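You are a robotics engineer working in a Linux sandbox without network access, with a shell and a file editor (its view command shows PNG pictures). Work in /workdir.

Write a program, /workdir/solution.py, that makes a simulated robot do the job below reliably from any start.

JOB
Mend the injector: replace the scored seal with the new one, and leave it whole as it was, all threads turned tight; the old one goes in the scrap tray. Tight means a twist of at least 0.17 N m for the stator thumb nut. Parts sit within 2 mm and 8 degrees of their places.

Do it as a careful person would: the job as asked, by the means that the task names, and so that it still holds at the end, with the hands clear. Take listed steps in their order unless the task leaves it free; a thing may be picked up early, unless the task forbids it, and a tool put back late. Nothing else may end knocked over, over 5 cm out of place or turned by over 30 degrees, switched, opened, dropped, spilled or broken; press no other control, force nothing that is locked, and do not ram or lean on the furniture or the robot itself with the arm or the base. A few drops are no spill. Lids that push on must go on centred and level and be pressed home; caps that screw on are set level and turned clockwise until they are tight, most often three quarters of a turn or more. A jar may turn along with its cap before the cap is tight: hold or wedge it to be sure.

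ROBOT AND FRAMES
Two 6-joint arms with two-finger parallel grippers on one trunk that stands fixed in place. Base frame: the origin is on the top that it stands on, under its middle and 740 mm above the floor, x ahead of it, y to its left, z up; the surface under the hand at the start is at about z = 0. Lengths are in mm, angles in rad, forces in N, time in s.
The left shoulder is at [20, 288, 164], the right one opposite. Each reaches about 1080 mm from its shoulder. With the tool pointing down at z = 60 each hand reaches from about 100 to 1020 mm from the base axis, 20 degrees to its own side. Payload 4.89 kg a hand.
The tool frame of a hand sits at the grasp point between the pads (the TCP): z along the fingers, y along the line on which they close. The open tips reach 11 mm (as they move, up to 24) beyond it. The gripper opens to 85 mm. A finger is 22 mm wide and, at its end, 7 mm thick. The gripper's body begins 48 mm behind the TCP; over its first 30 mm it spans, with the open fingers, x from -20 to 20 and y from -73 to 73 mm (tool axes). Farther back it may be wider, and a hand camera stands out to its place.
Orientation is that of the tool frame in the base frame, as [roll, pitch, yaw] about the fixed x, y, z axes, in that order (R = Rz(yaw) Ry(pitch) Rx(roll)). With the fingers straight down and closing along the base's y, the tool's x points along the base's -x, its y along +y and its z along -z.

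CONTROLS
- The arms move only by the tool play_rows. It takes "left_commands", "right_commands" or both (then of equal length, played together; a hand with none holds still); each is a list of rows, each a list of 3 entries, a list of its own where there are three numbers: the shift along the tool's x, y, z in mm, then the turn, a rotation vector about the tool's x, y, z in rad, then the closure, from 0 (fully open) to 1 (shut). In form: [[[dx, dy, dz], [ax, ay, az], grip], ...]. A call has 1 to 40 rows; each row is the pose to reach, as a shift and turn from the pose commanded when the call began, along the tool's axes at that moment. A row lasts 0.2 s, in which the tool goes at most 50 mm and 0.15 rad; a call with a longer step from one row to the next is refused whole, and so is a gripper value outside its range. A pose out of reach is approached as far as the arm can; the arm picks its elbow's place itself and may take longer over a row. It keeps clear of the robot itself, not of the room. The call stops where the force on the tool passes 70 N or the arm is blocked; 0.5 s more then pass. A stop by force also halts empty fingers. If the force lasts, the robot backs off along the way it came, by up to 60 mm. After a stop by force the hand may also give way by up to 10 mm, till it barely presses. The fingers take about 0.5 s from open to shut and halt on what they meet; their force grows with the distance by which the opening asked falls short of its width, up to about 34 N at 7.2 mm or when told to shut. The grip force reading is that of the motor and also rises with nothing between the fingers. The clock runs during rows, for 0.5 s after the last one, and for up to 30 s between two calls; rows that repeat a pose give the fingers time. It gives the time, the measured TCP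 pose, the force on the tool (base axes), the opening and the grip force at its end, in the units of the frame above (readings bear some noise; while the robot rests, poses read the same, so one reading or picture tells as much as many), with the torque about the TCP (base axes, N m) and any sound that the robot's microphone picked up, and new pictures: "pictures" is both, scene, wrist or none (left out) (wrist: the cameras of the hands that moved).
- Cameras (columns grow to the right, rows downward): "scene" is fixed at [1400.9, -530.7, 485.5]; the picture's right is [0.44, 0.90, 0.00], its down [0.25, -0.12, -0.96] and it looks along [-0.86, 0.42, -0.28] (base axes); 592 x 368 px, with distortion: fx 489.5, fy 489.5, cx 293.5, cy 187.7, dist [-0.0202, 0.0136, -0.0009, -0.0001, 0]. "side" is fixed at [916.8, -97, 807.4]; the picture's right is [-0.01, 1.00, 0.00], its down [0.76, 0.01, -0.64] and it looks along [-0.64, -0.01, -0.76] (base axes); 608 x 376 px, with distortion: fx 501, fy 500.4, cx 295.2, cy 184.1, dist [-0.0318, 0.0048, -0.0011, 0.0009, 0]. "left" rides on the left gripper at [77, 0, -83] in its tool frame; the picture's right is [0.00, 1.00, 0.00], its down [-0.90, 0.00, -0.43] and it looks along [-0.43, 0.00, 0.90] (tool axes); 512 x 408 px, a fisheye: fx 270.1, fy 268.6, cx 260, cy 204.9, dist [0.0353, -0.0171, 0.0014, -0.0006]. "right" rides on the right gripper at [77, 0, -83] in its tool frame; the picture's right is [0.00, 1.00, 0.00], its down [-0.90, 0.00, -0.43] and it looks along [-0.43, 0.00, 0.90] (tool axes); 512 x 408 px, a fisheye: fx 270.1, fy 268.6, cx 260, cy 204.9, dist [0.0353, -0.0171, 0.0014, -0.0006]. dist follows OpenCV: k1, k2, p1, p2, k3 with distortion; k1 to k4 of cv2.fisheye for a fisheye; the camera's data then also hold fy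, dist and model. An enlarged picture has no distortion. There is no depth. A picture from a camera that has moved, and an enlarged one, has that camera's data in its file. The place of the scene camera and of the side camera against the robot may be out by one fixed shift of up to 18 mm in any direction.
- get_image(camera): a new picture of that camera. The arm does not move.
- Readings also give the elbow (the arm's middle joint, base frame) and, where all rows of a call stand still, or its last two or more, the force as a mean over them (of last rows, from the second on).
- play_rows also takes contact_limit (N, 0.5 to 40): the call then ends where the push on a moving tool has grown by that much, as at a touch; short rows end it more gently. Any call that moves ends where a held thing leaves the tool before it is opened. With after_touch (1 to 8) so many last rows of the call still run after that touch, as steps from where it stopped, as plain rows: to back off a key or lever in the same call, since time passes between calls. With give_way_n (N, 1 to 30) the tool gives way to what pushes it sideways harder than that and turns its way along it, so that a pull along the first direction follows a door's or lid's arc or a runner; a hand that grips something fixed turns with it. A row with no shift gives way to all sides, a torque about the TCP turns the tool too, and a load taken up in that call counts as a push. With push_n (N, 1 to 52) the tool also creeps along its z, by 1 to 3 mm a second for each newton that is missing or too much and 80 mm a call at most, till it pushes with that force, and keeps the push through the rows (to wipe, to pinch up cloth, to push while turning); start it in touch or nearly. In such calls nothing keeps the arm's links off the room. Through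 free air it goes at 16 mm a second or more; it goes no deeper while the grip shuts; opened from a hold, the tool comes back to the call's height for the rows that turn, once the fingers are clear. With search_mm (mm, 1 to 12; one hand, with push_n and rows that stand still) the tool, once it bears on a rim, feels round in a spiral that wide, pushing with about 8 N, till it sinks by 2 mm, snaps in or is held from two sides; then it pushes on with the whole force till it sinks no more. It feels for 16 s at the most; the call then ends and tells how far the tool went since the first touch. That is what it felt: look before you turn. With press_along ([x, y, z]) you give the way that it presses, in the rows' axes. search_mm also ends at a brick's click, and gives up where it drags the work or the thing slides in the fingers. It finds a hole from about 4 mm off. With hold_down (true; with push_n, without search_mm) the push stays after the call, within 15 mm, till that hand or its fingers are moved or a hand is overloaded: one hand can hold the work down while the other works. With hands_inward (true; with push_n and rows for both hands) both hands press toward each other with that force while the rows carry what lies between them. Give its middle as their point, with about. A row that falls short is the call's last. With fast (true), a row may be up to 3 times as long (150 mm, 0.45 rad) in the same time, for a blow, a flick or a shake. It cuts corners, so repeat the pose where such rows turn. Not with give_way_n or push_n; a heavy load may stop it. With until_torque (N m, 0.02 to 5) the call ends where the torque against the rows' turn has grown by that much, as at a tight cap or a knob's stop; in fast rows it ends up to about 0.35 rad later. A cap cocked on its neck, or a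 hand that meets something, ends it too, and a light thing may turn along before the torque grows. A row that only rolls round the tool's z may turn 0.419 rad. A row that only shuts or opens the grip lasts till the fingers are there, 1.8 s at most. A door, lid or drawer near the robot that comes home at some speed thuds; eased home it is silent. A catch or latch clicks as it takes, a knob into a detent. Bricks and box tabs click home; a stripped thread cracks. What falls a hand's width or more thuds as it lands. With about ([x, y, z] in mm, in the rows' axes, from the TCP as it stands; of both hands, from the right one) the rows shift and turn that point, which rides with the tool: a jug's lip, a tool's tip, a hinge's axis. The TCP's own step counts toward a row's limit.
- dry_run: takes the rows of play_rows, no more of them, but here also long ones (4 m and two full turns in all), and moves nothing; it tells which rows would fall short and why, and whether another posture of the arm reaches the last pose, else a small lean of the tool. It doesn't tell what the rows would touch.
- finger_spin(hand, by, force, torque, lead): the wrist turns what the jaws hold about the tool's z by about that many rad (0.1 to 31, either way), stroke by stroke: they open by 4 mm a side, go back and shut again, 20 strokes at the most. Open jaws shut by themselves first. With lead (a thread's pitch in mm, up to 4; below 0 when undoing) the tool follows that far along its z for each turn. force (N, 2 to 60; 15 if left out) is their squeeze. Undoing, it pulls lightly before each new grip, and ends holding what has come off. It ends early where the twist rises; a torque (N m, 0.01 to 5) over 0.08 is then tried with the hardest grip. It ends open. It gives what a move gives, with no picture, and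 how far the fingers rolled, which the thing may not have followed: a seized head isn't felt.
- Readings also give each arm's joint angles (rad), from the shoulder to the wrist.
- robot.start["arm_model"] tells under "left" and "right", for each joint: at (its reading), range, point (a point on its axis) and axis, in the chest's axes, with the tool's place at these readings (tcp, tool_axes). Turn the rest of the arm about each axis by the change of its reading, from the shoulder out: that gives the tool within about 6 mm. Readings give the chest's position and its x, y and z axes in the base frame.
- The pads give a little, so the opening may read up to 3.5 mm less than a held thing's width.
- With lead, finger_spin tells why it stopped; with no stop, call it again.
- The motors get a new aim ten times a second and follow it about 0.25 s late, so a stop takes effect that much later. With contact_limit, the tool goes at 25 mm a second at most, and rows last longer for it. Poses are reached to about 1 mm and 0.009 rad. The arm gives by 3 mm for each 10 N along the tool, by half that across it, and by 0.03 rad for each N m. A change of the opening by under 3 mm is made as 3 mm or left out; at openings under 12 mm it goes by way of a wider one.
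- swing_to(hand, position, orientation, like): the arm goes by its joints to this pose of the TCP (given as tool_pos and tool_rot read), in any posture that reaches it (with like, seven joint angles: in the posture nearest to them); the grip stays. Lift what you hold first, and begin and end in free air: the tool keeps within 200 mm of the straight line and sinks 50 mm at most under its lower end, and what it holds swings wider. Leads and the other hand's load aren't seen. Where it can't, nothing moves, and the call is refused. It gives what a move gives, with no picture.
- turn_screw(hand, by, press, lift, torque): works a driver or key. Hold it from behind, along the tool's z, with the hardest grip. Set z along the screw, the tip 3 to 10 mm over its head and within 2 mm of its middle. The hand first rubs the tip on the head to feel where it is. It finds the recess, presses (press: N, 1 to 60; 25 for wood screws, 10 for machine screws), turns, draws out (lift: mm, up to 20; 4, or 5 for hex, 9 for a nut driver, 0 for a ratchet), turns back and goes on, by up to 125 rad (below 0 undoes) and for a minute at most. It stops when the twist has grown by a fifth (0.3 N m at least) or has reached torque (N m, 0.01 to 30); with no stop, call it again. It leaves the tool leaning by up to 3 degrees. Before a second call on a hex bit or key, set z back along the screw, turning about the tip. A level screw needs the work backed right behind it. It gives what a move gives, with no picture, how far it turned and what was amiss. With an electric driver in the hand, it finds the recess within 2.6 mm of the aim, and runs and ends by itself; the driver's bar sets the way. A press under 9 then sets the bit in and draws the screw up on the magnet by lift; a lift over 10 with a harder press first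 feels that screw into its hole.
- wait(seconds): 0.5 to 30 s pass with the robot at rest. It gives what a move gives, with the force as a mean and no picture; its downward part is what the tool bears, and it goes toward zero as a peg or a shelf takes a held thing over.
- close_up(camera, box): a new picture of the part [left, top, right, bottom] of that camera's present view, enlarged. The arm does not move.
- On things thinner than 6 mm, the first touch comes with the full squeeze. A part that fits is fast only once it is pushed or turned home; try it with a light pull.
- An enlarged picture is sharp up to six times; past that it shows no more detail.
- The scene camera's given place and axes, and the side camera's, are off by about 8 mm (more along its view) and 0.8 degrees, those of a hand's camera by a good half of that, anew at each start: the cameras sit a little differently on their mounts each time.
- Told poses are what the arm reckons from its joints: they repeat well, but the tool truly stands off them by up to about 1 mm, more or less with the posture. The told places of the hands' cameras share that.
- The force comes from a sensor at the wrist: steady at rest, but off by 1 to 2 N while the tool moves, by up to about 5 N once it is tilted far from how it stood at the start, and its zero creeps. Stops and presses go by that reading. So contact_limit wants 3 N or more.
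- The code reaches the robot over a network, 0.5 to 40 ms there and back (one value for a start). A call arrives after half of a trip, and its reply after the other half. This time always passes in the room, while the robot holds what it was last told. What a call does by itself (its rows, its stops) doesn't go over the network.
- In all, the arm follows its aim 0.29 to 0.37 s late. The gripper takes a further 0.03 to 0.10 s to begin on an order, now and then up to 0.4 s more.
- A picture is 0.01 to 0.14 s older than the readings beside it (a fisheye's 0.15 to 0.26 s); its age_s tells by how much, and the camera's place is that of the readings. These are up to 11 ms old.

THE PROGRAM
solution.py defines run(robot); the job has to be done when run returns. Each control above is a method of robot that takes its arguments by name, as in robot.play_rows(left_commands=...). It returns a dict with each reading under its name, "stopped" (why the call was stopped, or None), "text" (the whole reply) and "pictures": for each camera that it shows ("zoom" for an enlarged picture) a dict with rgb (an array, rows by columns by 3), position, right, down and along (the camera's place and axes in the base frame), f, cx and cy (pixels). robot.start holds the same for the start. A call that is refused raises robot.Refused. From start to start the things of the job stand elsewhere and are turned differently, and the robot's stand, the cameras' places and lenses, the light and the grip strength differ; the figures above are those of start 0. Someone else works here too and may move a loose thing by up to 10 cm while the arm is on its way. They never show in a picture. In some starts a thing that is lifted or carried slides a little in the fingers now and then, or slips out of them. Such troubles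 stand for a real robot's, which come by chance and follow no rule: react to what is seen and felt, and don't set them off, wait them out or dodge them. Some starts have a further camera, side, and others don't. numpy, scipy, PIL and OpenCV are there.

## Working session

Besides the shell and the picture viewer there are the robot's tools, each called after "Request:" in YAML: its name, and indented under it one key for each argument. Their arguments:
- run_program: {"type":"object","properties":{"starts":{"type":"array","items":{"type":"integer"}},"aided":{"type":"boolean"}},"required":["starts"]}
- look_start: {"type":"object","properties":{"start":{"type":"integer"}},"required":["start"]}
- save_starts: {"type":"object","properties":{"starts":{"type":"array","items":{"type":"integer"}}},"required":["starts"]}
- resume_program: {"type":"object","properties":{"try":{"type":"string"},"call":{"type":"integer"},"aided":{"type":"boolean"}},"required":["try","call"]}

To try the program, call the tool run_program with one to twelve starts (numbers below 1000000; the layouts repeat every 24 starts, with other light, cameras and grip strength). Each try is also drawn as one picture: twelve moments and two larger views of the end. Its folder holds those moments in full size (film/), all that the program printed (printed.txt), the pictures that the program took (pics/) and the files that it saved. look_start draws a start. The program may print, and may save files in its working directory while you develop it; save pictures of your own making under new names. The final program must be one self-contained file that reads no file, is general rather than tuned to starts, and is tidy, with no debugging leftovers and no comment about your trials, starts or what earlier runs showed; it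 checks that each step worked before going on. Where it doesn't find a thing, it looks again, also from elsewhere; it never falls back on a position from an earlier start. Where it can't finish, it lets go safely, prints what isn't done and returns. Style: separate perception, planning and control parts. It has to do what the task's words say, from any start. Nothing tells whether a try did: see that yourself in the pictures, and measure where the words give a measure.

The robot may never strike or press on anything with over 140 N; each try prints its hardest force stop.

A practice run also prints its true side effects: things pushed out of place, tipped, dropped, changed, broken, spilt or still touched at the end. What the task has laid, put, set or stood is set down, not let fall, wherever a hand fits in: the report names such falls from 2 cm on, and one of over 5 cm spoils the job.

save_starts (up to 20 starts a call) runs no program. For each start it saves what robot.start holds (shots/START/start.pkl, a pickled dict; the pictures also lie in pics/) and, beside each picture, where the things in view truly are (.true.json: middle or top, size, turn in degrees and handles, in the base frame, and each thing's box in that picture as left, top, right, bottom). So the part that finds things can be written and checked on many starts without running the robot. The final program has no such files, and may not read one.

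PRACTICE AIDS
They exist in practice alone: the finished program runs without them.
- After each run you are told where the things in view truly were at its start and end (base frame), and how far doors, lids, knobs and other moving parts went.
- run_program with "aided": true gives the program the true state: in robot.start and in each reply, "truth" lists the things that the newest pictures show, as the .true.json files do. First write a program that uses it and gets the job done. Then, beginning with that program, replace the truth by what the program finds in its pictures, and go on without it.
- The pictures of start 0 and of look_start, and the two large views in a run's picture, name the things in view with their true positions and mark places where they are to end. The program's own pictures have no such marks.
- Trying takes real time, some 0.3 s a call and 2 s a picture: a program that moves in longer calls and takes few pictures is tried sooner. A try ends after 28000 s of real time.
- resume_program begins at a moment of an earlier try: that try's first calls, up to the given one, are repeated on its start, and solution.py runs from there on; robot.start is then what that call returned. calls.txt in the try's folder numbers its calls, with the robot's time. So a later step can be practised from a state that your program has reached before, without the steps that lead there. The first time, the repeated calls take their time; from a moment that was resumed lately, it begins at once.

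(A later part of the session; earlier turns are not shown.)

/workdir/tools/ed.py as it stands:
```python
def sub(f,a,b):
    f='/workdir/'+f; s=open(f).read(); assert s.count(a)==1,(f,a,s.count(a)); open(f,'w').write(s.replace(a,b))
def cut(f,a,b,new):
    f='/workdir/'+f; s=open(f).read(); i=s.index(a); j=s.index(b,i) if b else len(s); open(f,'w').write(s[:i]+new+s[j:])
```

```bash
cd /workdir && cat src/d_*.py
```

```text
# ======================================================================================
# Planning
# ======================================================================================

AMPLE = 25.0        # more clearance than this is no better
CRUISE = 180.0      # height of the TCP at which any load passes over the injector
ARM_MARGIN = 12.0   # what the robot itself keeps between its links

# half holds a box's three half sizes, or a cylinder's radius and half length
Solid = namedtuple("Solid", "name centre axes half rounding")


def block(name, place, centre, half, rounding, tip=0.0):
    """A box with rounded edges, given in a thing's frame and tipped about its x axis."""
    axes = turned(place[2]) @ Rotation.from_rotvec([tip, 0, 0]).as_matrix()
    return Solid(name, placed(centre, place), axes, half, rounding)


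def capsule(name, start, end, radius):
    along = np.subtract(end, start, dtype=float)
    axes = np.linalg.svd(along[:, None])[0]
    return Solid(name, np.add(start, end) / 2, axes, (np.linalg.norm(along) / 2, 0, 0), radius)


def post(name, place, radius, top):
    """An upright cylinder on the table."""
    return Solid(name, at_height(place, 0.0), np.eye(3), (radius - 2, top - 2), 2.0)


MAST = [post("mast", (0, 0), 54, 48), capsule("mast", (0, 0, 40), (0, 0, 70), 40),
        capsule("mast", (0, 0, 115), (-162, 0, 850), 20),
        block("bracket", (0, 0, 0), (-17, 0, 107), (78, 10, 0), 15)]


def leaflet_solids(place, margin=14.0):
    (x, y), (ridge, top) = LEAFLET_HALF, LEAFLET_RIDGE
    sheet = (x, np.hypot(ridge + y, top) / 2, 0)
    props = (0.65 * x, 0.42 * top, 0)
    slope = np.arctan2(top, ridge + y)
    return [block("leaflet", place, (0, (ridge - y) / 2, top / 2), sheet, margin, slope),
            block("leaflet", place, (0, 0, 3 - margin), (x, y, 0), margin),
            block("leaflet", place, (0, 0.55 * y, 0.38 * top), props, margin, 1.95)]


def bench_solids(injector, tray, leaflet):
    solids = list(MAST)
    if injector is not None:
        solids += [block("injector", injector, (0, 0, 0), (*JIG_HALF, JIG_TOP - 1), 1),
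                   post("injector", injector, BODY_RADIUS, BODY_TOP),
                   post("injector", injector, SEAL_RADIUS, ROTOR_TOP)]
        solids += [post("injector", stud, STUD_RADIUS, STUD_TOP)
                   for stud in placed(at_height(STUDS, 0.0), injector)]
    if tray is not None:
        x, y = np.subtract(TRAY_HALF, 3)
        solids.append(block("tray", tray, (0, 0, 0), (x, y, TRAY_FLOOR - 1), 1.5))
        for way in (-1, 1):
            solids += [block("tray", tray, (way * x, 0, 0), (0, y, TRAY_TOP - 3), 4),
                       block("tray", tray, (0, way * y, 0), (x, 0, TRAY_TOP - 3), 4)]
    if leaflet is not None:
        solids += leaflet_solids(leaflet)
    return solids


def arm_solids(side, pose):
    posture = Posture(side, pose)
    tcp, fingers = posture.tcp[0], posture.axes[0, :, 2]
    links = [(a[0], b[0], r) for a, b, r in posture.links]
    links.append((tcp - 30 * fingers, tcp - 85 * fingers, 88))
    return [capsule("arm", a, b, r + ARM_MARGIN) for a, b, r in links]


class Space:
    """The room that one arm has among solids, with its fingers at an opening and a load."""

    def __init__(self, side, solids, opening=FULL_OPENING, load=()):
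        self.side, self.solids, self.opening, self.load = side, solids, opening, load

    def without(self, *names):
        solids = [solid for solid in self.solids if solid.name not in names]
        return Space(self.side, solids, self.opening, self.load)

    def distance(self, points):
        """How far points are from the nearest solid."""
        nearest = np.full(np.shape(points)[:-1], np.inf)
        for solid in self.solids:
            local = np.abs((points - solid.centre) @ solid.axes)
            if len(solid.half) == 2:
                local = np.stack([np.hypot(local[..., 0], local[..., 1]), local[..., 2]], axis=-1)
            beyond = np.maximum(local - solid.half, 0)
            gap = np.sqrt(np.einsum("...i,...i->...", beyond, beyond)) - solid.rounding
            nearest = np.minimum(nearest, gap)
        return nearest

    def clearance(self, poses):
        """The least gap to anything at each pose; below zero where the arm can't stand."""
        poses = np.asarray(poses, float)
        posture = Posture(self.side, poses.reshape(-1, 5))
        arm, arm_radii, link = posture.arm_balls()
        hand, hand_radii = posture.hand_balls(self.opening, self.load)
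        centres = np.concatenate([arm, hand], axis=1)
        radii = np.concatenate([arm_radii, hand_radii])
        link = np.concatenate([link, [8], np.full(len(hand_radii) - 1, 9)])

        lifted = (link > 1) & (link < 9)
        gaps = [(centres[:, lifted, 2] - radii[lifted]).min(axis=1) - 5,
                2 * AMPLE + 500 * (ROLL_LIMIT - np.abs(posture.roll))]
        gaps.append((self.distance(centres[:, link > 0]) - radii[link > 0]).min(axis=1))
        for outer, inner in ((link > 4, link < 3), (link > 7, link == 4)):
            apart = np.linalg.norm(centres[:, outer, None] - centres[:, None, inner], axis=-1)
            gaps.append((apart - radii[outer, None] - radii[inner]).min(axis=(1, 2)) - ARM_MARGIN)
        return np.where(posture.reachable, np.min(gaps, axis=0), -100.0).reshape(poses.shape[:-1])

    def shaft(self, poses, top=CRUISE):
        """The least clearance on the way straight down to each pose."""
        poses = np.asarray(poses, float)
        return self.clearance(np.linspace(poses, raised(poses, top), 5)).min(axis=0)


def raised(poses, height):
    """The poses, no lower than a height."""
    poses = np.array(poses, float)
    poses[..., 2] = np.maximum(poses[..., 2], height)
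    return poses


def rolled(side, point, count=21):
    """Poses at a point, fingers down, over the wrist's whole range."""
    yaws = middle_yaw(side, point) + np.linspace(-ROLL_LIMIT, ROLL_LIMIT, count)
    return np.array([[*point, yaw, 0.0] for yaw in yaws])


def swing(side, *stances):
    """The poses on the way through some stances."""
    poses = []
    for start, end in zip(stances, stances[1:]):
        count = int(np.abs(np.subtract(end, start)).max() / 0.08) + 2
        poses += [pose_of(side, stance) for stance in np.linspace(start, end, count)[1:]]
    return np.array(poses)


def parking_paths(space, pose):
    """Ways for an idle arm to stand tall at various headings, the least movement first."""
    now = Posture(space.side, pose).stance[0]
    least = min(space.clearance(pose), 8.0) - 0.5
    for shift, upper in itertools.product(sorted(0.25 * np.arange(-8, 9), key=abs), (1.8, now[1])):
        tall = np.array([now[0], upper, min(1.05, upper - 0.55), np.clip(now[3], -2.5, 2.5), 0.0])
        if -1.3 < -SIDES[space.side] * (now[0] + shift) < 1.9:
            path = swing(space.side, now, tall, tall + [shift, 0, 0, 0, 0])
            if space.clearance(path).min() >= least:
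                yield path


def ranked(poses, rooms, yaw, merits=0.0):
    """The poses that have room, those with most room and merit and least turn from a yaw first."""
    merits = merits + np.minimum(rooms, AMPLE) - np.abs(poses[:, 3] - yaw)
    return [poses[index] for index in np.argsort(-merits) if rooms[index] >= 0]


def densify(corners, shift=20.0, turn=0.2):
    """Poses along straight lines from the first corner, left out, to the last."""
    poses = []
    for start, end in zip(corners, corners[1:]):
        step = np.subtract(end, start)
        count = np.ceil(max(np.linalg.norm(step[:3]) / shift, np.linalg.norm(step[3:]) / turn))
        poses += list(np.linspace(start, end, int(count) + 1)[1:])
    return np.array(poses or [corners[-1]])


def paths(space, start, goal):
    """Free ways from pose to pose, as lists of corners: up, across and down; plain ones first."""
    middle = (start + goal) / 2
    detours = [None, *ring(middle, 100, 8), *ring(middle, 220, 8)]
    at_start, at_goal = space.clearance([start, goal])
    for wanted in (15.0, 6.0, 0.0):
        for detour, height in itertools.product(detours, (CRUISE, 260.0, 350.0, 440.0)):
            first, last = raised([start, goal], height)
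            if detour is None:
                crossings = [[], [np.r_[first[:3], last[3:]]], [np.r_[last[:3], first[3:]]]]
            else:
                twists = Posture(space.side, [first, last]).stance[:, 3]
                yaws = middle_yaw(space.side, detour) + twists
                crossings = [[np.r_[detour, height, yaw, 0.0] for yaw in yaws]]
            for crossing in crossings:
                corners = [first, *crossing, last, goal]
                rooms = space.clearance(densify([start] + corners))
                ramp = 2.0 * np.arange(len(rooms)) - 4
                least = np.minimum(wanted, np.minimum(at_start + ramp, at_goal + ramp[::-1]))
                if np.all(rooms >= least):
                    yield corners


def survey_path(side, pose, veer=0.0):
    """The way to a wide view of the work area that moves only the forearm and the wrist."""
    now = Posture(side, pose).stance[0]
    heading, upper = now[:2]
    rise = (700 - ARM_BASE[side][2] - UPPER_ARM * np.sin(upper)) / FOREARM
    high = np.array([heading, upper, min(np.arcsin(min(rise, 1)), upper - 0.5), *now[3:]])
    away = pose_of(side, [*high[:4], 0.0])[:2] - WORK_CENTRE
    twist = np.clip(wrap(np.arctan2(away[1], away[0]) + veer - heading - np.pi), -2.8, 2.8)
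    lean = np.clip(np.arctan2(np.linalg.norm(away) + 100, 700) - 0.26, 0.0, 0.6)
    return swing(side, now, high, [*high[:3], twist, lean])


def viewing_poses(space, target, yaw, height=CRUISE, setbacks=(45.0, 20.0, 0.0), name=""):
    """Poses from which the camera has a free view down on the named target, best first."""
    poses, merits = [], []
    for rank, setback in enumerate(setbacks):
        turn = np.vstack([rolled(space.side, [*target[:2], height]), [*target[:2], height, yaw, 0]])
        turn[:, :2] -= setback * bearing(turn[:, 3])
        poses.append(turn)
        merits.append(-2.0 * rank - 5 * np.abs(turn[:, 3] - yaw))
    poses, merits = np.vstack(poses), np.concatenate(merits)
    eyes = poses[:, :3] + tool_axes(poses) @ CAMERA_OFFSET
    sight = space.without(name).distance(np.linspace(eyes, target, 12)[:-1]).min(axis=0)
    return ranked(poses, np.minimum(space.clearance(poses), 15), yaw,
                  merits + np.minimum(sight, AMPLE))


def stroke_range(space, point):
    """The longest free range of yaw at a point, as (lowest, highest), or None."""
    poses = rolled(space.side, point, 41)
    runs, count = ndimage.label(space.clearance(poses) >= 0)
    if not count:
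        return None
    yaws = poses[runs == np.bincount(runs)[1:].argmax() + 1, 3]
    return (yaws[0], yaws[-1]) if len(yaws) > 7 else None


# ---- Grips

EASY_LEAN = 0.6     # a hand that leans more comes low over the table


def righting(kind, pose, axis):
    """The lean that brings a gripped part nearest to upright, and the quarter turns then left."""
    if abs(axis @ tool_axes(pose)[:, 1]) < 0.7:
        tip = np.arctan2(axis[:2] @ bearing(pose[3]), axis[2])
        for turns in (0, 1, -1, 2):
            lean = pose[4] + wrap(turns * TURN / 4 - tip)
            if -1.09 - kind.rests[abs(turns)] / 100 <= lean <= EASY_LEAN:
                return lean, abs(turns)
    return 0.0, 1


class Grip:
    """How a part sits in the hand, and how the hand has to lean to set it down."""

    def __init__(self, kind, pose, lie):
        axes = tool_axes(pose)
        self.offset, self.axis = (lie.centre - pose[:3]) @ axes, lie.axis @ axes
        self.twist = lie.angle - pose[3]
        lean, self.quarters = righting(kind, pose, lie.axis)
        self.lean = lean if abs(lean) > 0.04 else 0.0
        self.rest = kind.rests[self.quarters]
        self.level = not (self.quarters or self.lean)
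        size = min(kind.radius, 12.0)
        self.load = [(*(self.offset + (size - kind.centre) * self.axis + [*xy, 0.0]), size)
                     for xy in ring((0, 0), kind.radius - size, 8)]

    def lie(self, pose):
        axes = tool_axes(pose)
        return Lie(pose[:3] + axes @ self.offset, pose[3] + self.twist, axes @ self.axis)

    def pose(self, place, foot, yaw):
        pose = np.array([*place[:2], foot + self.rest, yaw, self.lean])
        pose[:3] -= tool_axes(pose) @ self.offset
        return pose

    def poses(self, side, place, foot, period):
        """The poses that bring the part to a place, or turned from it by periods (0: anyhow)."""
        middle = middle_yaw(side, place)
        if period:
            yaws = middle + wrap(place[2] - self.twist + np.arange(0, TURN - 0.1, period) - middle)
        else:
            yaws = rolled(side, [*place[:2], foot])[:, 3]
        return np.array([self.pose(place, foot, yaw) for yaw in yaws])


def grip_poses(side, kind, place, foot):
    """The usual grips on an upright part: in line with a stud, if they have to be."""
    if not kind.shift:
        return rolled(side, [*place[:2], foot + kind.hold])
    middle = middle_yaw(side, place)
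    return np.array([[*(place[:2] + kind.shift * bearing(stud_angle(place, index))),
                      foot + kind.hold, middle + wrap(stud_angle(place, index) + flip - middle), 0]
                     for index in range(3) for flip in (0.0, np.pi)])


def odd_grips(side, kind, lie, by_ends=False):
    """The poses in which a part that lies anyhow can be gripped, and the merit of each."""
    centre, _, axis = lie
    middle, heading = middle_yaw(side, centre), np.arctan2(axis[1], axis[0])
    yaws = middle + wrap(heading + np.arange(36) * TURN / 36 - middle)
    poses, merits = [], []
    for yaw, depth, aside in itertools.product(yaws, (7.0, 4.5, 2.5, 0.0), (0, -2.5, 2.5, -5, 5)):
        askew = abs(axis[:2] @ bearing(yaw + TURN / 4))
        askew = np.sqrt(max(1 - askew ** 2, 0.0)) if by_ends else askew
        tip = np.arctan2(axis[:2] @ bearing(yaw), axis[2])
        leans = [tip] if abs(tip) < EASY_LEAN else []
        for lean in leans + ([] if kind is STATOR else [-0.5, -0.25, 0.0, 0.25, 0.5]):
            pose = np.array([*centre, yaw, lean])
            pose[:3] -= tool_axes(pose) @ [aside, 0.0, FINGER_REACH - depth]
            tips = pose[2] - FINGER_REACH * np.cos(lean) - PAD_HALF_WIDTH * abs(np.sin(lean))
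            if askew < 0.35 and tips > 0.8:
                set_down, quarters = righting(kind, pose, axis)
                poses.append(pose)
                merits.append(1.5 * depth - 0.5 * abs(aside) - 30 * askew - 30 * quarters
                              - 5 * abs(set_down) - 40 * max(-1.1 - set_down, 0))
    return np.reshape(poses, (-1, 5)), np.array(merits)


def tray_spots(tray):
    """The spots at which a seal may be laid in the tray, the best first."""
    return placed([(x, 0, 0) for x in (0, -22, 22)], tray)


def job_room(space, injector, tray, loose):
    """For each stage of the job, the clearance that an arm would have for it.

    loose holds the kind and the place of each part that is to be picked off the table.
    """
    side, there = space.side, space.without("injector", "bracket")
    nuts = placed(at_height(STUDS, NUT_FOOT + NUT.hold), injector)
    strokes = [rolled(side, nut, 13) for nut in nuts]
    scrap = [rolled(side, spot, 13)
             for spot in at_height(tray_spots(tray), TRAY_FLOOR + OLD_SEAL.hold)]
    return np.array([np.percentile(there.clearance(strokes), 15, axis=1).min(),
                     there.shaft(grip_poses(side, OLD_SEAL, injector, ROTOR_TOP)).max(),
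                     space.without("tray").shaft(scrap).max(),
                     *(space.shaft(grip_poses(side, *part, 0.0)).max() for part in loose)])


def share_work(poses, solids, room_for, workers=SIDES):
    """Which arm works and how the other gets out of its way: (side, parking path), or None.

    room_for tells from a Space the clearances that the work needs.
    """
    options = []
    for side in workers:
        idle = other_side(side)
        for path in parking_paths(Space(idle, solids + arm_solids(side, poses[side])), poses[idle]):
            rooms = room_for(Space(side, solids + arm_solids(idle, path[-1]), NEW_SEAL.gape))
            rooms = np.minimum(rooms, 2 * AMPLE)
            merit = min(rooms.min(), AMPLE) + 0.3 * rooms.mean() - 0.1 * len(path)
            options.append((merit - 100 * np.sum(rooms < 0), side, path))
    return max(options, key=lambda option: option[0])[1:] if options else None


class Table:
    """Where the table has been seen to be bare."""

    STEP = 10

    def __init__(self, pictures):
        self.area = grid(WORK_CENTRE, WORK_HALF, self.STEP)
        bare = ndimage.binary_closing(bare_table(pictures, self.area))
        self.margins = self.STEP * ndimage.distance_transform_edt(bare)

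    def margin(self, points):
        """How far the bare table reaches round each of some points."""
        cells = (np.asarray(points)[..., :2] - self.area[0, 0]) / self.STEP
        return ndimage.map_coordinates(self.margins, [cells[..., 1], cells[..., 0]], order=1)

    def strike_out(self, point):
        self.margins = np.minimum(self.margins, np.linalg.norm(self.area - point[:2], axis=-1))

    def free_spots(self, space, kind, near):
        """Spots for a part, those first that are near a place and have room all round."""
        spots = self.area[::2, ::2].reshape(-1, 2)
        margins = self.margin(spots) - kind.radius
        costs = np.linalg.norm(spots - near[:2], axis=1) - np.minimum(margins, 60)
        chosen = [index for index in np.argsort(costs) if margins[index] > 15][:400]
        if not chosen:
            return []
        poses = np.array([rolled(space.side, [*spots[index], kind.hold], 6) for index in chosen])
        rooms = np.minimum(space.clearance(poses), space.clearance(raised(poses, CRUISE)))
        costs = costs[chosen] - 4 * np.minimum(rooms.min(axis=1), 40)
        return [spots[chosen[index]] for index in np.argsort(costs) if rooms[index].max() >= 5]

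    def landings(self, space, grip, spots, foot, yaw):
        """Yields poses that set a gripped part down, spot by spot.

        A hand that leans far stays over bare table, and a part that isn't upright yet is left
        so that the next grip can turn it further.
        """
        for spot in spots:
            poses, middle = grip.poses(space.side, spot, foot, 0.0), middle_yaw(space.side, spot)
            rooms = space.shaft(poses)
            if abs(grip.lean) > EASY_LEAN and not foot:
                behind = np.multiply.outer((120, TOOL_LENGTH), tool_axes(poses)[..., 2])
                rooms = np.minimum(rooms, self.margin(poses[:, :3] - behind).min(axis=0) - 45)
            if grip.quarters and not foot:
                x, y, _ = (tool_axes(poses) @ grip.axis).T
                again = [[*spot[:2], grip.rest + 18, middle + turn, 0.5]
                         for turn in wrap(np.arctan2(y, x) - middle)]
                rooms = np.minimum(rooms, space.shaft(again) - 10)
            yield from ranked(poses, rooms, yaw if grip.level else middle)[:2]
```

```bash
cd /workdir && sed -n 1,360p src/f_job.py
```

```text
# ======================================================================================
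# Skills
# ======================================================================================

TRIES = 8


class NoRoom(Mishap):
    """The hand can't get where it is wanted; nothing has moved."""


class Part:
    """A part and what is known of it. It is "fitted", "loose", "held" or "lost".

    seat is where its foot belongs, in the injector's frame; place is where it last was, and
    axis the way its top then pointed. A loose part stands upright on the table.
    """

    def __init__(self, name, kind, seat, state="fitted"):
        self.name, self.kind, self.seat, self.state = name, kind, np.array(seat), state
        self.place, self.axis = None, UP

    def note(self, state, lie):
        self.state, self.place, self.axis = state, np.r_[lie.centre[:2], lie.angle], lie.axis


class Bench:
    """What is known of the work place, and the skills of looking, fetching and laying down."""

    def __init__(self, robot):
        self.hands = {side: Hand(robot, side) for side in SIDES}
        self.hand = self.hands["left"]
        self.injector = self.tray = self.leaflet = self.table = None
        self.nuts = [Part(f"{rank} nut", NUT, (*stud, NUT_FOOT))
                     for rank, stud in zip(("first", "second", "third"), STUDS)]
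        self.stator = Part("stator", STATOR, (0, 0, BODY_TOP))
        self.old_seal = Part("old seal", OLD_SEAL, (0, 0, ROTOR_TOP))
        self.new_seal = Part("new seal", NEW_SEAL, (0, 0, ROTOR_TOP), "loose")
        self.parts = [*self.nuts, self.stator, self.old_seal, self.new_seal]
        self.held = self.grip = None

    def seat_of(self, part):
        return np.r_[placed(part.seat, self.injector)[:2], self.injector[2]]

    def standing(self):
        """The parts whose whereabouts are known, each with its place and the height of its foot."""
        for part in self.parts:
            if part.state == "fitted" and self.injector is not None:
                yield part, self.seat_of(part), part.seat[2]
            elif part.state == "loose" and part.place is not None:
                yield part, part.place, 0.0

    # ---- Moving

    def solids(self):
        solids = bench_solids(self.injector, self.tray, self.leaflet)
        for part, place, foot in self.standing():
            name = "injector" if part.state == "fitted" else part.name
            solids += [post(name, place, radius, foot + top) for radius, top in part.kind.cylinders]
        return solids

    def space(self, opening=None):
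        idle = self.hands[other_side(self.hand.side)]
        solids = self.solids() + arm_solids(idle.side, idle.aim)
        if self.held:
            return Space(self.hand.side, solids, self.held.kind.gape, self.grip.load)
        return Space(self.hand.side, solids, opening or self.hand.opening)

    def space_at_injector(self, opening=None):
        return self.space(opening).without("injector", "bracket")

    def travel(self, goals, opening=None):
        """Brings the hand over the first of some poses that it can get to, and gives that pose."""
        failed = []
        for goal in goals:
            if any(np.all(np.abs(goal - other) < [25, 25, 25, 0.25, 0.1]) for other in failed):
                continue
            ways = paths(self.space(opening), self.hand.aim, raised(goal, CRUISE))
            for corners in itertools.islice(ways, 4):
                if self.hand.can_reach([*corners, goal]):
                    self.hand.move(*corners, opening=opening)
                    return goal
            failed.append(goal)
            if len(failed) == TRIES:
                break
        raise NoRoom("there is no free way for the hand")

    def withdraw(self):
        """Lifts the hand straight up, clear of the parts."""
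        self.hand.move(raised(self.hand.aim, CRUISE))

    def make_room(self, room_for, workers=SIDES):
        """Chooses the arm for some work and parks the other."""
        poses = {side: hand.aim for side, hand in self.hands.items()}
        solids = bench_solids(self.injector, self.tray, self.leaflet)
        plan = share_work(poses, solids, room_for, workers)
        if plan is None:
            raise NoRoom("the other arm can't get out of the way")
        side, path = plan
        self.hand = self.hands[side]
        self.hands[other_side(side)].move(*path)

    def make_way(self, kind, place):
        """Parks the idle arm anew if it stands too close to a part that has strayed."""
        side, idle = self.hand.side, self.hands[other_side(self.hand.side)]
        over = rolled(side, at_height(place, kind.hold), 9)
        if np.median(Space(side, arm_solids(idle.side, idle.aim), kind.gape).shaft(over)) < 10:
            loose = [(part.kind, part.place) for part in self.parts if part.state == "loose"]
            loose.append((kind, place))
            self.make_room(lambda space: job_room(space, self.injector, self.tray, loose), [side])

    # ---- Looking

    def robot_mask(self, picture):
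        pole = np.linspace((0, 0, 115), (-162, 0, 850), 30)
        mask = picture.covered_by(pole, np.full(len(pole), 22.0))
        for side, hand in self.hands.items():
            centres, radii, _ = Posture(side, hand.aim).arm_balls()
            mask |= picture.covered_by(centres[0], radii)
        return mask

    def spot(self, pictures, look, least, period=0.0):
        """Where a template fits, best first, leaving out what is only drawn on the leaflet."""
        sheet = Space(self.hand.side, leaflet_solids(self.leaflet, 0.0)[:1]
                      if self.leaflet is not None else [])
        hits = []
        for picture in pictures:
            for fit, place in find_all(picture, look, period):
                sight = np.linspace(picture.position, at_height(place, look[0][1][0, 2]), 200)
                if fit >= least and np.min(sheet.distance(sight)) > 3:
                    hits.append((fit, place))
        return [place for _, place in sorted(hits, key=lambda hit: -hit[0])]

    def search(self, near, look, least, period=0.0):
        """Yields the places where a template fits, from one wide view after another."""
        for centre in (near[:2], *ring(near, 170, 4), WORK_CENTRE):
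            for turn in (0.0, -2.1, 2.1):
                yaw = middle_yaw(self.hand.side, centre) + turn
                try:
                    self.travel(viewing_poses(self.space(), [*centre, 0.0], yaw, 340.0, (0, 60)))
                except NoRoom:
                    continue
                places = self.spot([self.hand.wide_view()], look, least, period)
                for place in sorted(places, key=lambda p: np.linalg.norm(p[:2] - near[:2]))[:4]:
                    place[2] = near[2] + (wrap(place[2] - near[2], period) if period else 0.0)
                    yield place

    def look_at(self, name, place, top, radius, yaw=None, **view):
        target = at_height(place, top)
        yaw = self.hand.aim[3] if yaw is None else yaw
        pose = self.travel(viewing_poses(self.space(), target, yaw, name=name, **view))
        if pose[2] < CRUISE:
            self.hand.move(pose)
        return self.hand.close_view(target, radius)

    def sight_injector(self, yaw=None):
        """Measures anew where the injector stands."""
        known = self.injector
        for guess in itertools.chain([known], self.search(known, JIG_LOOK, 0.55, TURN / 2)):
            self.injector, fit = guess, 0.0
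            if self.stator.state == "fitted":
                picture = self.look_at("injector", guess, STATOR_TOP, 45, yaw)
                fix, fit = measure(picture, PORT_MARKS, guess, STATOR_TOP, 12)
            if fit < 0.7:
                picture = self.look_at("injector", guess, JIG_TOP, 100, yaw)
                fix, fit = measure(picture, BODY_MARKS, guess, 0.0, 12, tolerance=0.5)
            if fit > 0.45:
                self.injector = fix[:3]
                return
        self.injector = known
        raise Mishap("the injector isn't to be seen")

    def sight_tray(self):
        """Finds anew where the tray stands, and gives a picture of it."""
        for guess in itertools.chain([self.tray], self.search(self.tray, TRAY_LOOK, 0.7, TURN / 2)):
            self.travel(viewing_poses(self.space(), at_height(guess, TRAY_TOP), self.hand.aim[3],
                                      name="tray"))
            picture = self.hand.wide_view()
            places = self.spot([picture], TRAY_LOOK, 0.8, TURN / 2)
            if places:
                self.tray = places[0]
                return picture
        raise Mishap("the scrap tray isn't to be seen")

    def sight(self, part):
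        """Measures anew where a loose part stands."""
        kind = part.kind
        picture = self.look_at(part.name, part.place, kind.height, kind.radius + 24)
        fix, fit = measure(picture, kind.marks, part.place, kind.height, 22)
        if fit < 0.7:
            part.state = "lost"
            raise Mishap(f"the {part.name} isn't where it was")
        part.place = fix[:3]

    def views_around(self, near):
        """Yields close views of a spot from three sides."""
        high = np.linalg.norm(near[:2] - self.injector[:2]) < BODY_RADIUS + 10
        middle = middle_yaw(self.hand.side, near)
        for turn in np.copysign(2.1, self.hand.aim[3] - middle) * np.array([1, 0, -1]):
            yield self.look_at("injector" if high else "", near, 60.0 if high else 15.0, 75,
                               middle + turn, height=200.0, setbacks=(-25.0, 0.0, 35.0))

    def examine(self, part, near):
        """Looks round a spot for a part that may lie anyhow: its lie, or None."""
        if part is self.stator:
            return stator_lie(self.views_around(near), near)
        twins = [at_height(place, foot + other.kind.centre - 4)
                 for other, place, foot in self.standing() if other.kind is part.kind]
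        return small_part_lie(self.views_around(near), near, part.kind, twins, part.axis)

    def locate(self, part):
        """Finds the lie of a lost part, wherever it is."""
        tried = [place for other, place, _ in self.standing()
                 if other.kind is part.kind and other.state == "loose"]
        for guess in itertools.chain([part.place], self.search(part.place, part.kind.look, 0.4)):
            if any(np.linalg.norm(guess[:2] - place[:2]) < 15 for place in tried):
                continue
            tried.append(guess)
            with contextlib.suppress(NoRoom):
                self.make_way(part.kind, guess)
                lie = self.examine(part, guess)
                if lie:
                    return lie
        raise Mishap(f"the {part.name} isn't to be seen")

    # ---- Handling

    def close_on(self, part, poses, width):
        """Comes down on a part with open fingers, gently, and grips it where it has that width."""
        hand = self.hand
        pose = self.travel(poses, width + 10)
        over_injector = np.linalg.norm(pose[:2] - self.injector[:2]) < 2 * BODY_RADIUS
        top = max(NUT_TOP if over_injector else STATOR_HEIGHT, pose[2] - 12)
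        hand.settle(raised(pose, top + 28))
        early = hand.feel(pose[2], 8.0, 4.0) and hand.pose[2] > pose[2] + 2.5
        if not early:
            hand.jaws(width - 10)
        if early or abs(hand.width - width) > 2.5:
            part.state = "lost"
            raise Mishap(f"the {part.name} isn't between the fingers")

    def take(self, part):
        """Notes that the hand has a part in the usual grip."""
        pose, kind = self.hand.pose, part.kind
        shift = np.copysign(kind.shift, (part.place[:2] - pose[:2]) @ bearing(pose[3]))
        centre = pose[:3] + tool_axes(pose) @ [shift, 0.0, kind.hold - kind.centre]
        if part.state == "loose":
            centre[2] = kind.centre
        self.held, part.state = part, "held"
        self.grip = Grip(kind, pose, Lie(centre, part.place[2], UP))

    def lift(self, height, force):
        """Draws the held part up, with no more than a force, and lifts it clear."""
        if self.hand.feel(height, force):
            raise Mishap(f"the {self.held.name} sticks")
        self.withdraw()

    def check_grip(self):
        """Measures how the held part sits in the fingers; tells whether that could be seen."""
        if not self.hand.holds:
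            raise Mishap(f"the {self.held.name} has left the fingers")
        if not self.grip.level:
            return False
        pose, kind = self.hand.pose, self.held.kind
        centre, angle, _ = self.grip.lie(pose)
        top, guess = centre + kind.rests[2] * UP, np.r_[centre[:2], angle]
        picture = self.hand.close_view(top, 24)
        marks = PORT_MARKS if kind is STATOR else kind.marks
        fix, fit = measure(picture, marks, guess, top[2], 12, free=True)
        if fit < 0.7:
            return False
        if np.hypot(*fix[4:]) < 0.06 and abs(fix[3] - top[2]) < 1.5:
            fix, _ = measure(picture, marks, guess, top[2], 12)
        self.grip = Grip(kind, pose, lie_of(kind, fix))
        return True

    def release(self, state):
        part, self.held = self.held, None
        part.note(state, self.grip.lie(self.hand.pose))
        self.hand.jaws(max(part.kind.gape, self.hand.width + 8))

    def pick(self, part, later_room=np.inf):
        """Picks up a loose part. later_room is the clearance that each grip will have in use."""
        self.sight(part)
        poses = grip_poses(self.hand.side, part.kind, part.place, 0.0)
        rooms = self.space(part.kind.gape).without(part.name).shaft(poses)
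        self.close_on(part, ranked(poses, np.minimum(rooms, later_room), self.hand.aim[3]),
                      part.kind.width)
        self.take(part)
        self.withdraw()

    def lower(self, spots, foot, space):
        """Sets the held part down on one of some spots, by touch, and lets go."""
        hand, part = self.hand, self.held
        pose = self.travel(self.table.landings(space, self.grip, spots, foot, hand.aim[3]))
        spot = self.grip.lie(pose).centre
        seen = self.check_grip()
        pose = self.grip.pose(spot, foot, pose[3])
        hand.move(raised(pose, pose[2] + 30))
        hand.feel(pose[2] - 5, 4.0)
        if hand.pose[2] > pose[2] + (5 if seen else 15):
            self.table.strike_out(spot)
            raise Mishap(f"the {part.name} has met something on its way down")
        self.release("loose")
        self.withdraw()

    def set_aside(self):
        """Sets the held part down on a free spot of the table."""
        space = self.space()
        self.lower(self.table.free_spots(space, self.held.kind, self.injector), 0.0, space)

    def seize(self, part, lie, force=20.0):
        """Picks up a part that lies anyhow, if it can be so that it can be set down upright."""
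        kind, hand = part.kind, self.hand
        for width, by_ends in ((kind.width, False), (kind.height, True)):
            poses, merits = odd_grips(hand.side, kind, lie, by_ends)
            rooms = self.space(width + 10).shaft(poses) if len(poses) else merits
            poses = ranked(poses, np.minimum(5 * rooms, 15 + rooms / 3), hand.aim[3], merits)
            if poses:
                break
        self.close_on(part, poses, width)
        self.held, self.grip, part.state = part, Grip(kind, hand.pose, lie), "held"
        self.lift(hand.aim[2] + 40, force)

    def state_of(self, part, lie):
        """Whether a part that lies so is fitted, loose and ready to be picked up, or still lost."""
        kind, foot = part.kind, lie.centre[2] - part.kind.centre
        if lie.axis[2] < np.cos(0.12):
            return "lost"
        if (np.linalg.norm(lie.centre[:2] - self.seat_of(part)[:2]) < 2.5
                and abs(foot - part.seat[2]) < (10 if kind is NUT else 3.2)):
            return "fitted"
        poses = grip_poses(self.hand.side, kind, np.r_[lie.centre[:2], lie.angle], 0.0)
        return "loose" if foot < 3 and np.median(self.space(kind.gape).shaft(poses)) > 3 else "lost"

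    def retrieve(self, part):
        """Finds a lost part and, unless it is on its seat, gets it to stand ready on the table."""
        self.sight_injector()
        for _ in range(TRIES):
            lie = self.locate(part)
            part.note(self.state_of(part, lie), lie)
            if part.state != "lost":
                return
            self.seize(part, lie)
            self.set_aside()
            part.state = "lost"
        raise Mishap(f"the {part.name} can't be stood up")

    def let_go(self):
        """Leaves the hand empty and clear of the parts."""
        hand = self.hand
        hand.strain(hand.pose[2])
        if self.held and (not hand.holds or hand.feel(max(CRUISE, hand.aim[2]), 15.0, 4.0)):
            self.release("lost")
        if self.held:
            return self.set_aside()
        if hand.holds:
            hand.jaws(min(hand.width + 10, FULL_OPENING))
        hand.feel(max(CRUISE, hand.aim[2]), 15.0, 5.0)
```

```bash
cd /workdir && sed -n 361,680p src/f_job.py; cat dev.py
```

```text
    def recover(self):
        """After a mishap: brings the hand and all parts into a known state."""
        self.let_go()
        for part in self.parts:
            if part.state == "lost" and part is not self.old_seal:
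                self.retrieve(part)


# ======================================================================================
# The job
# ======================================================================================

THREAD_TURNS = 5.5      # a nut is neither free nor tight before this many turns
SNUG_TORQUE, TIGHT_TORQUE, ENOUGH_TORQUE = 0.1, 0.32, 0.24
NUDGES = [(0.0, 0.0), *ring((0, 0), 1.3, 3), *ring((0, 0), 1.3, 3, np.pi), *ring((0, 0), 2.6, 10)]


class Job(Bench):
    """The steps of the repair. Each can be taken up again after a mishap."""

    def steps(self):
        yield "find the parts", self.survey, ()
        yield "measure the injector", self.calibrate_camera, ()
        for nut in self.nuts:
            yield f"take off the {nut.name}", self.remove_nut, (nut,)
        yield "take off the stator", self.remove_stator, ()
        yield "put the old seal in the scrap tray", self.scrap_old_seal, ()
        yield "fit the new seal", self.fit_new_seal, ()
        yield "put the stator back", self.fit_stator, ()
        for nut in self.nuts:
            yield f"screw the {nut.name} tight", self.fit_nut, (nut,)

    def attempt(self, step, arguments):
        for tries_left in reversed(range(TRIES)):
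            try:
                if tries_left < TRIES - 1:
                    self.recover()
                return step(*arguments)
            except Mishap as mishap:
                if not tries_left:
                    raise
                print(f"Trying again: {mishap}.")

    def survey(self):
        """Finds the things from above, and chooses the arm that can reach them all."""
        views = []
        for veer in (0.0, 0.9, -0.9):
            for side, hand in self.hands.items():
                hand.move(*survey_path(side, hand.aim, veer))
            for hand in self.hands.values():
                picture = hand.wide_view()
                views.append((picture, self.robot_mask(picture)))
            pictures = [picture for picture, _ in views]
            injectors = self.spot(pictures, INJECTOR_LOOK, 1.1, TURN)
            trays = self.spot(pictures, TRAY_LOOK, 0.7, TURN / 2)
            if injectors and trays:
                break
        else:
            raise Mishap("the injector or the scrap tray isn't to be seen")
        self.injector, self.tray = injectors[0], trays[0]
        self.leaflet = find_leaflet(views, self.injector)
        self.table = Table(pictures)
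        seals = self.spot(pictures, NEW_SEAL.look, 0.8)
        self.new_seal.place = seals[0] if seals else self.uncover_seal()
        loose = [(NEW_SEAL, self.new_seal.place)]
        self.make_room(lambda space: job_room(space, self.injector, self.tray, loose))

    def uncover_seal(self):
        """Looks for the new seal from all round with each arm in turn."""
        for side in SIDES:
            over = rolled(side, [*self.injector[:2], 340.0])
            self.make_room(lambda space: space.clearance(over), [side])
            for place in self.search(self.injector, NEW_SEAL.look, 0.75):
                return place
        raise Mishap("the new seal isn't to be seen")

    def calibrate_camera(self):
        """Finds how the camera sits on the working hand, from views of the injector all round."""
        hand, known = self.hand, self.injector
        hand.jaws(NEW_SEAL.gape)
        middle = middle_yaw(hand.side, known)
        yaws = middle + np.linspace(1, -1, 4) * np.copysign(2.4, hand.aim[3] - middle)
        for guess in itertools.chain([known], self.search(known, INJECTOR_LOOK, 1.1, TURN)):
            picture = self.look_at("injector", guess, NUT_TOP, 90, yaws[0], height=260.0)
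            fix, fit = measure(picture, INJECTOR_MARKS, guess, 0.0, 40, free=True, tolerance=0.3)
            if fit > 0.6:
                break
        else:
            raise Mishap("the injector isn't to be seen")
        self.injector, sightings = fix[:3], []
        for yaw, height, setback in zip(yaws, (165, 210, 165, 200), (0, 50, 40, -25)):
            picture = self.look_at("injector", self.injector, NUT_TOP, 60, yaw,
                                   height=height, setbacks=(setback, 0.0))
            fix, fit = measure(picture, INJECTOR_MARKS, self.injector, 0.0, 24, free=True)
            if fit < 0.6:
                raise Mishap("the injector isn't clearly seen")
            sightings.append((picture, fix))
        mount, place, error = calibrate(sightings, INJECTOR_MARKS, 0.0)
        if error > 0.5:
            raise Mishap("the views of the injector don't agree")
        hand.mount, self.injector = mount, place

    # ---- Taking apart

    def strokes_at(self, nut):
        """The range of yaw in which the hand can turn a nut."""
        point = at_height(self.seat_of(nut), NUT_FOOT + NUT.hold)
        yaws = stroke_range(self.space_at_injector(NUT.gape), point)
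        if yaws is None:
            raise Mishap(f"there is no room to turn the {nut.name}")
        return yaws

    def remove_nut(self, nut):
        if nut.state != "fitted":
            return
        self.sight_injector()
        hand, nut.place = self.hand, self.seat_of(nut)
        low, high = self.strokes_at(nut)
        pose = np.r_[nut.place[:2], NUT_FOOT + NUT.hold, np.clip(hand.aim[3], low, high), 0.0]
        self.close_on(nut, [pose], NUT.width)
        turns, stroke = 0.0, (high - low) / TURN
        while turns < 2 * THREAD_TURNS:
            rise = min(PITCH * stroke, pose[2] + PITCH * (THREAD_TURNS + 1) - hand.aim[2])
            hand.wind(("jaws", NUT.gape), ("roll", low), ("jaws", NUT.width - 4.4),
                      ("rise", rise), ("roll", high))
            turns += stroke
            if turns > THREAD_TURNS:
                height = hand.aim[2]
                hand.jaws(NUT.width - 10)
                if not hand.feel(height + 12, 6.0):
                    break
                hand.strain(height)
        else:
            raise Mishap(f"the {nut.name} doesn't come off")
        self.take(nut)
        self.withdraw()
        self.set_aside()

    def pull_off(self, part, force):
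        """Takes up a part that sits on the injector's axis."""
        self.sight_injector()
        part.place, kind = self.injector, part.kind
        poses = grip_poses(self.hand.side, kind, part.place, part.seat[2])
        rooms = self.space_at_injector(kind.gape).shaft(poses)
        self.close_on(part, ranked(poses, rooms, self.hand.aim[3]), kind.width)
        self.take(part)
        self.lift(STUD_TOP + kind.hold + 6, force)

    def remove_stator(self):
        if self.stator.state == "fitted":
            self.pull_off(self.stator, 18.0)
            self.set_aside()

    def scrap_old_seal(self):
        seal = self.old_seal
        if seal.state == "fitted":
            self.pull_off(seal, 40.0)
        elif not seal_in_tray(self.sight_tray(), self.tray):
            seal.state = "lost"
            self.seize(seal, self.locate(seal), 40.0)
        else:
            return
        self.sight_tray()
        self.lower(tray_spots(self.tray), TRAY_FLOOR, self.space().without("tray"))
        if not seal_in_tray(self.sight_tray(), self.tray):
            raise Mishap("the old seal isn't in the scrap tray")

    # ---- Putting together

    def seat_yaw(self, period):
        """The yaw at which the held part can go on the injector's axis."""
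        poses = self.grip.poses(self.hand.side, self.injector, self.held.seat[2], period)
        poses = ranked(poses, self.space_at_injector().shaft(poses), self.hand.aim[3])
        if not poses:
            raise Mishap(f"there is no room to fit the {self.held.name}")
        return poses[0][3]

    def mate(self, yaw, entry, depth, force):
        """Lowers the held part over pins whose tips are at the height entry, feeling for the way.

        It is on once it has gone past the tips by the depth.
        """
        hand, part, taken = self.hand, self.held, self.grip
        place = self.seat_of(part)
        hand.move(self.travel([self.grip.pose(place, NUT_TOP + 4, yaw)]))
        for nudge in NUDGES:
            if not (self.check_grip() and self.grip.level
                    and np.abs(self.grip.offset - taken.offset).max() < 2.5):
                raise Mishap(f"the {part.name} has slid in the fingers")
            pose = self.grip.pose(place[:2] + nudge, entry, yaw + taken.twist - self.grip.twist)
            hand.settle(raised(pose, hand.aim[2]))
            if not hand.feel(pose[2] - entry + part.seat[2] - 6, force):
                raise Mishap(f"the {part.name} has missed its seat")
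            if hand.pose[2] < pose[2] - depth:
                return
            if hand.feel(max(hand.pose[2], pose[2]) + 5, 12.0):
                break
        raise Mishap(f"the {part.name} doesn't go on")

    def is_home(self, part):
        """Whether a part is down on its seat; one that stands proud looks larger and farther off."""
        place, top = self.seat_of(part), part.seat[2] + part.kind.height
        picture = self.look_at("injector", place, top, 24, height=155.0, setbacks=(0.0, 30.0))
        marks = PORT_MARKS if part is self.stator else part.kind.marks
        fix, fit = measure(picture, marks, place, top, 8, free=part.kind is not NUT)
        seen, due = np.linalg.norm([fix[:2], place[:2]] - picture.position[:2], axis=1)
        return fit > 0.6 and fix[3] < top + 1.8 and seen < due + 1.8

    def fit_new_seal(self):
        seal = self.new_seal
        if seal.state != "fitted":
            self.pick(seal)
            self.sight_injector(self.seat_yaw(THIRD))
            self.mate(self.seat_yaw(THIRD), PIN_TOP, 0.6, 5.0)
            self.hand.press(10.0)
            self.release("fitted")
            self.withdraw()
        self.press_seal()
        if not self.is_home(seal):
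            self.pull_off(seal, 40.0)
            raise Mishap("the new seal isn't home")

    def press_seal(self):
        """Pushes the new seal down on its pins with the tips of the shut fingers."""
        hand = self.hand
        poses = grip_poses(hand.side, NEW_SEAL, self.injector, ROTOR_TOP)
        poses[:, :3] = at_height(self.injector, ROTOR_TOP + SEAL_HEIGHT + SHUT_REACH)
        pose = self.travel(ranked(poses, self.space_at_injector().shaft(poses), hand.aim[3]))
        hand.jaws(0.0)
        hand.settle(raised(pose, STUD_TOP + 28))
        hand.feel(pose[2] - 4, 5.0)
        hand.press(42.0)
        self.withdraw()
        hand.jaws(NEW_SEAL.gape)

    def fit_stator(self):
        stator = self.stator
        if stator.state != "fitted":
            seats = grip_poses(self.hand.side, STATOR, self.injector, BODY_TOP)
            self.pick(stator, self.space_at_injector(STATOR.gape).shaft(seats))
            self.sight_injector(self.seat_yaw(TURN))
            self.mate(self.seat_yaw(TURN), STUD_TOP, STUD_TOP - BODY_TOP - 10, 10.0)
            self.release("fitted")
            self.withdraw()
        if not self.is_home(stator):
            self.pull_off(stator, 18.0)
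            raise Mishap("the stator isn't home")

    def fit_nut(self, nut):
        hand, thread_start = self.hand, NUT_FOOT + PITCH * (THREAD_TURNS + 0.5)
        if nut.state == "loose":
            self.pick(nut)
        self.sight_injector()
        low, high = self.strokes_at(nut)
        yaw = np.clip(hand.aim[3], low, high)
        if self.held:
            self.mate(yaw, STUD_TOP, 4.0, 5.0)
            self.release("fitted")
            free_turns = THREAD_TURNS
        else:
            nut.place, free_turns = self.seat_of(nut), 0.0
            self.close_on(nut, [np.r_[nut.place[:2], thread_start + NUT.hold, yaw, 0.0]], NUT.width)
        turns, stroke = 0.0, (high - low) / TURN
        while turns < 2 * THREAD_TURNS:
            rise = max(-PITCH * stroke, NUT_FOOT + NUT.hold - 0.5 - hand.aim[2])
            hand.wind(("jaws", NUT.gape), ("roll", high), ("jaws", NUT.width - 4.4), ("rise", rise))
            turns += stroke
            step = ROLL_STEP if turns < free_turns + 0.1 else 0.16
            if hand.wind(("roll", low), step=step, torque=SNUG_TORQUE) and self.tighten(low, high):
                hand.jaws(NUT.gape)
                self.withdraw()
                if self.is_home(nut):
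                    return
                break
        self.let_go()
        self.remove_nut(nut)
        raise Mishap(f"the {nut.name} doesn't go down tight")

    def tighten(self, low, high):
        """Turns a snug nut slowly with the hardest grip; tells whether it has become tight."""
        hand = self.hand
        for torque in (TIGHT_TORQUE, TIGHT_TORQUE, TIGHT_TORQUE, ENOUGH_TORQUE, ENOUGH_TORQUE):
            if hand.aim[3] - low < 0.7:
                hand.wind(("jaws", NUT.gape), ("roll", min(high, low + 3)))
            if hand.opening > NUT.width - 10:
                hand.jaws(NUT.width - 10)
            yaw, more = hand.aim[3], max(torque - hand.twist, 0.08)
            if hand.wind(("roll", yaw - 0.7), step=0.03, torque=more) and yaw - hand.aim[3] < 0.12:
                return True
        return False

    def stand_clear(self):
        """Leaves the hand empty and well above the work."""
        self.let_go()
        for height in (300.0, 260.0, 220.0):
            pose = raised(self.hand.aim, height)
            if self.space().shaft(self.hand.aim, height) > 0 and self.hand.can_reach([pose]):
                return self.hand.move(pose)


def run(robot):
    job = Job(robot)
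    steps = list(job.steps())
    try:
        while steps:
            _, step, arguments = steps[0]
            job.attempt(step, arguments)
            steps.pop(0)
        print("The injector is mended, and the old seal is in the scrap tray.")
    except (Mishap, robot.Refused) as trouble:
        print(f"Giving up: {trouble}. Not done: {'; '.join(name for name, *_ in steps)}.")
    try:
        job.stand_clear()
    except (Mishap, robot.Refused) as trouble:
        print(f"The hand isn't clear: {trouble}.")


# ---- dev logging (not part of the final program)
import time as _t, pickle as _pk, sys as _sys
np.set_printoptions(precision=2, suppress=True, linewidth=200)
_log = open('log.txt', 'w', buffering=1); _print = print
def print(*a):
    _print(*a, file=_log)
    if not str(a[0]).startswith(('#', '   ')): _print('[%d]' % _S['n'], *a)
_run, _measure, _cal = run, measure, calibrate
_N = {id(v): k for k, v in list(globals().items()) if k.endswith('_MARKS')}
_S = dict(n=0, clock=0, pics=0)
def measure(picture, marks, guess, height, reach, *a, **k):
    fix, fit = _measure(picture, marks, guess, height, reach, *a, **k)
    print('   measure', _N.get(id(marks)), 'guess', np.array(guess), '%.1f' % height, '->', fix[:4], np.round(fix[4:] * 1000), 'fit %.2f' % fit)
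    return fix, fit
def calibrate(*a):
    r = _cal(*a); print('   calibrate', *r); return r
import re as _re
_fs = fit_shape
def fit_shape(*a):
    r = _fs(*a); print('   fit_shape blob', a[2], '->', *r); return r
def _fault(s, where, k):
    h = 'left' if 'left_commands' in k else 'right'; rows = k[h + '_commands']
    for f in _S['faults']:
        if f[1] > 0 and _re.search(f[0], where):
            last = _S['last']; R = Rotation.from_euler('xyz', last[h + '_tool_rot']).as_matrix(); z0 = last[h + '_tool_pos'][2]
            if last[h + '_grip_force'] < 10 or last[h + '_grip_width'] < 5: continue
            hit = [i for i, r in enumerate(rows) if (z0 + (R @ r[0])[2] - f[2]) * (z0 - f[2]) <= 0] if f[2] else [len(rows) // 2]
            if not hit: continue
            f[1] -= 1
            if f[1]: continue
            i = hit[0]; end = list(rows[i]); g = end[2]
            if f[2]: end[0] = [float(v) for v in np.array(end[0]) * (f[2] - z0) / (R @ end[0])[2]]
            wide = 1 - (last[h + '_grip_width'] + 6) / 85
            side = [float(v) for v in np.add(end[0], [f[3] if len(f) > 3 else 0, 0, 0])]
            tilt = [end[1][0], end[1][1] + (f[4] if len(f) > 4 else 0), end[1][2]]; half = [float(v) for v in np.mean([tilt, end[1]], 0)]
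            r = s.r.play_rows(**{h + '_commands': rows[:i] + [end, [side, half, g], [side, tilt, g], [side, tilt, g]] + 3 * [[side, tilt, wide]] + [[end[0], half, wide], [end[0], end[1], wide], end]})
            print('FAULT', f, where)
            return dict(r, stopped='injected: the held thing left the tool')
class _Spy:
    def __init__(s, robot): s.r = robot; s.start = robot.start; s.Refused = robot.Refused
    def __getattr__(s, name):
        def call(**k):
            f = _sys._getframe(1); names = []
            while f and f.f_code.co_name not in ('attempt', 'run'):
                if not f.f_code.co_name.startswith('_'): names.append(f.f_code.co_name)
                f = f.f_back
            where = '<'.join(names); r = _fault(s, where, k) if name == 'play_rows' else None
            if r is None: r = getattr(s.r, name)(**k)
            _S['n'] += 1
            if name == 'play_rows': _S['last'] = r
            if name == 'dry_run':
                if 'short' in r['text']: print('#%d DRY' % _S['n'], where, r['text'][:200])
                return r
            if name == 'play_rows':
                h = 'left' if 'left_commands' in k else 'right'; R = Rotation.from_euler('xyz', r[h + '_tool_rot']).as_matrix()
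                extra = ' | '.join(l[:110] for l in r['text'].split('\n') if not l.startswith(('left', 'right', 'chest', 'clock')))
                print('#%d %.0f' % (_S['n'], r['clock']), h[0], where, r[h + '_tool_pos'], '%.0f' % np.degrees(np.arctan2(R[0, 1], -R[1, 1])), 'F', r[h + '_ft_force'], 'Tz', r[h + '_wrist_torque'][2], 'w', r[h + '_grip_width'], r[h + '_grip_force'], extra)
            else:
                print('#%d' % _S['n'], name, where)
                for c, p in r.get('pictures', {}).items():
                    _pk.dump(dict(p, rgb=cv2.imencode('.png', p['rgb'])[1]), open('p%03d.pkl' % _S['n'], 'wb'))
            return r
        return call
def run(robot):
    t = _t.time(); _S['faults'] = [list(f) for key, fs in _FAULTS for f in fs if np.allclose(key, np.r_[robot.start['left_tool_pos'], robot.start['right_tool_pos']], atol=0.6)]
    try: _run(_Spy(robot))
    finally: print('real %.0f cpu %.0f' % (_t.time() - t, _t.process_time()))
```

```bash
cd /workdir && python3 - <<'E'
import sys; sys.path.insert(0,'tools')
from ed import *
sub('src/f_job.py','"""Whether a part is down on its seat; one that stands proud looks larger and farther off."""','"""Whether a part is down on its seat; a raised one looks larger and farther off."""')
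E
python3 tools/faults.py '{40:[nutdown(1,75,0,0.28),stdown(80),olddown(70),newpick(60),nutmate(2,152)],43:[nutpick(1,80,0,.28),stlift(156,4),newmate(115,5)],45:[nutlift(3,150,-4),nutmate(3,150,4)],39:[oldlift(112)],41:[oldlift(135,6)],42:[nutway(1),newway(),oldway()]}'; python3 tools/lint.py; tail -2 solution.py | cut -c1-300
```

```text
2043 solution.py
unused globals []
unused members []
unknown members {'STEP'}
    finally: print('real %.0f cpu %.0f' % (_t.time() - t, _t.process_time()))
_FAULTS = [([620.4, 437.2, 364.7, 558.2, -51.7, 328.0], [('lower<set_aside<remove_nut', 1, 75, 0, 0.28), ('lower<set_aside<remove_stator', 1, 80), ('lower<scrap', 1, 70), ('withdraw<pick<fit_new', 1, 60), ('mate<fit_nut', 2, 152)]), ([421.1, 582.5, 381.2, 467.4, 82.5, 327.8], [('withdraw<pick<fit_nu
```

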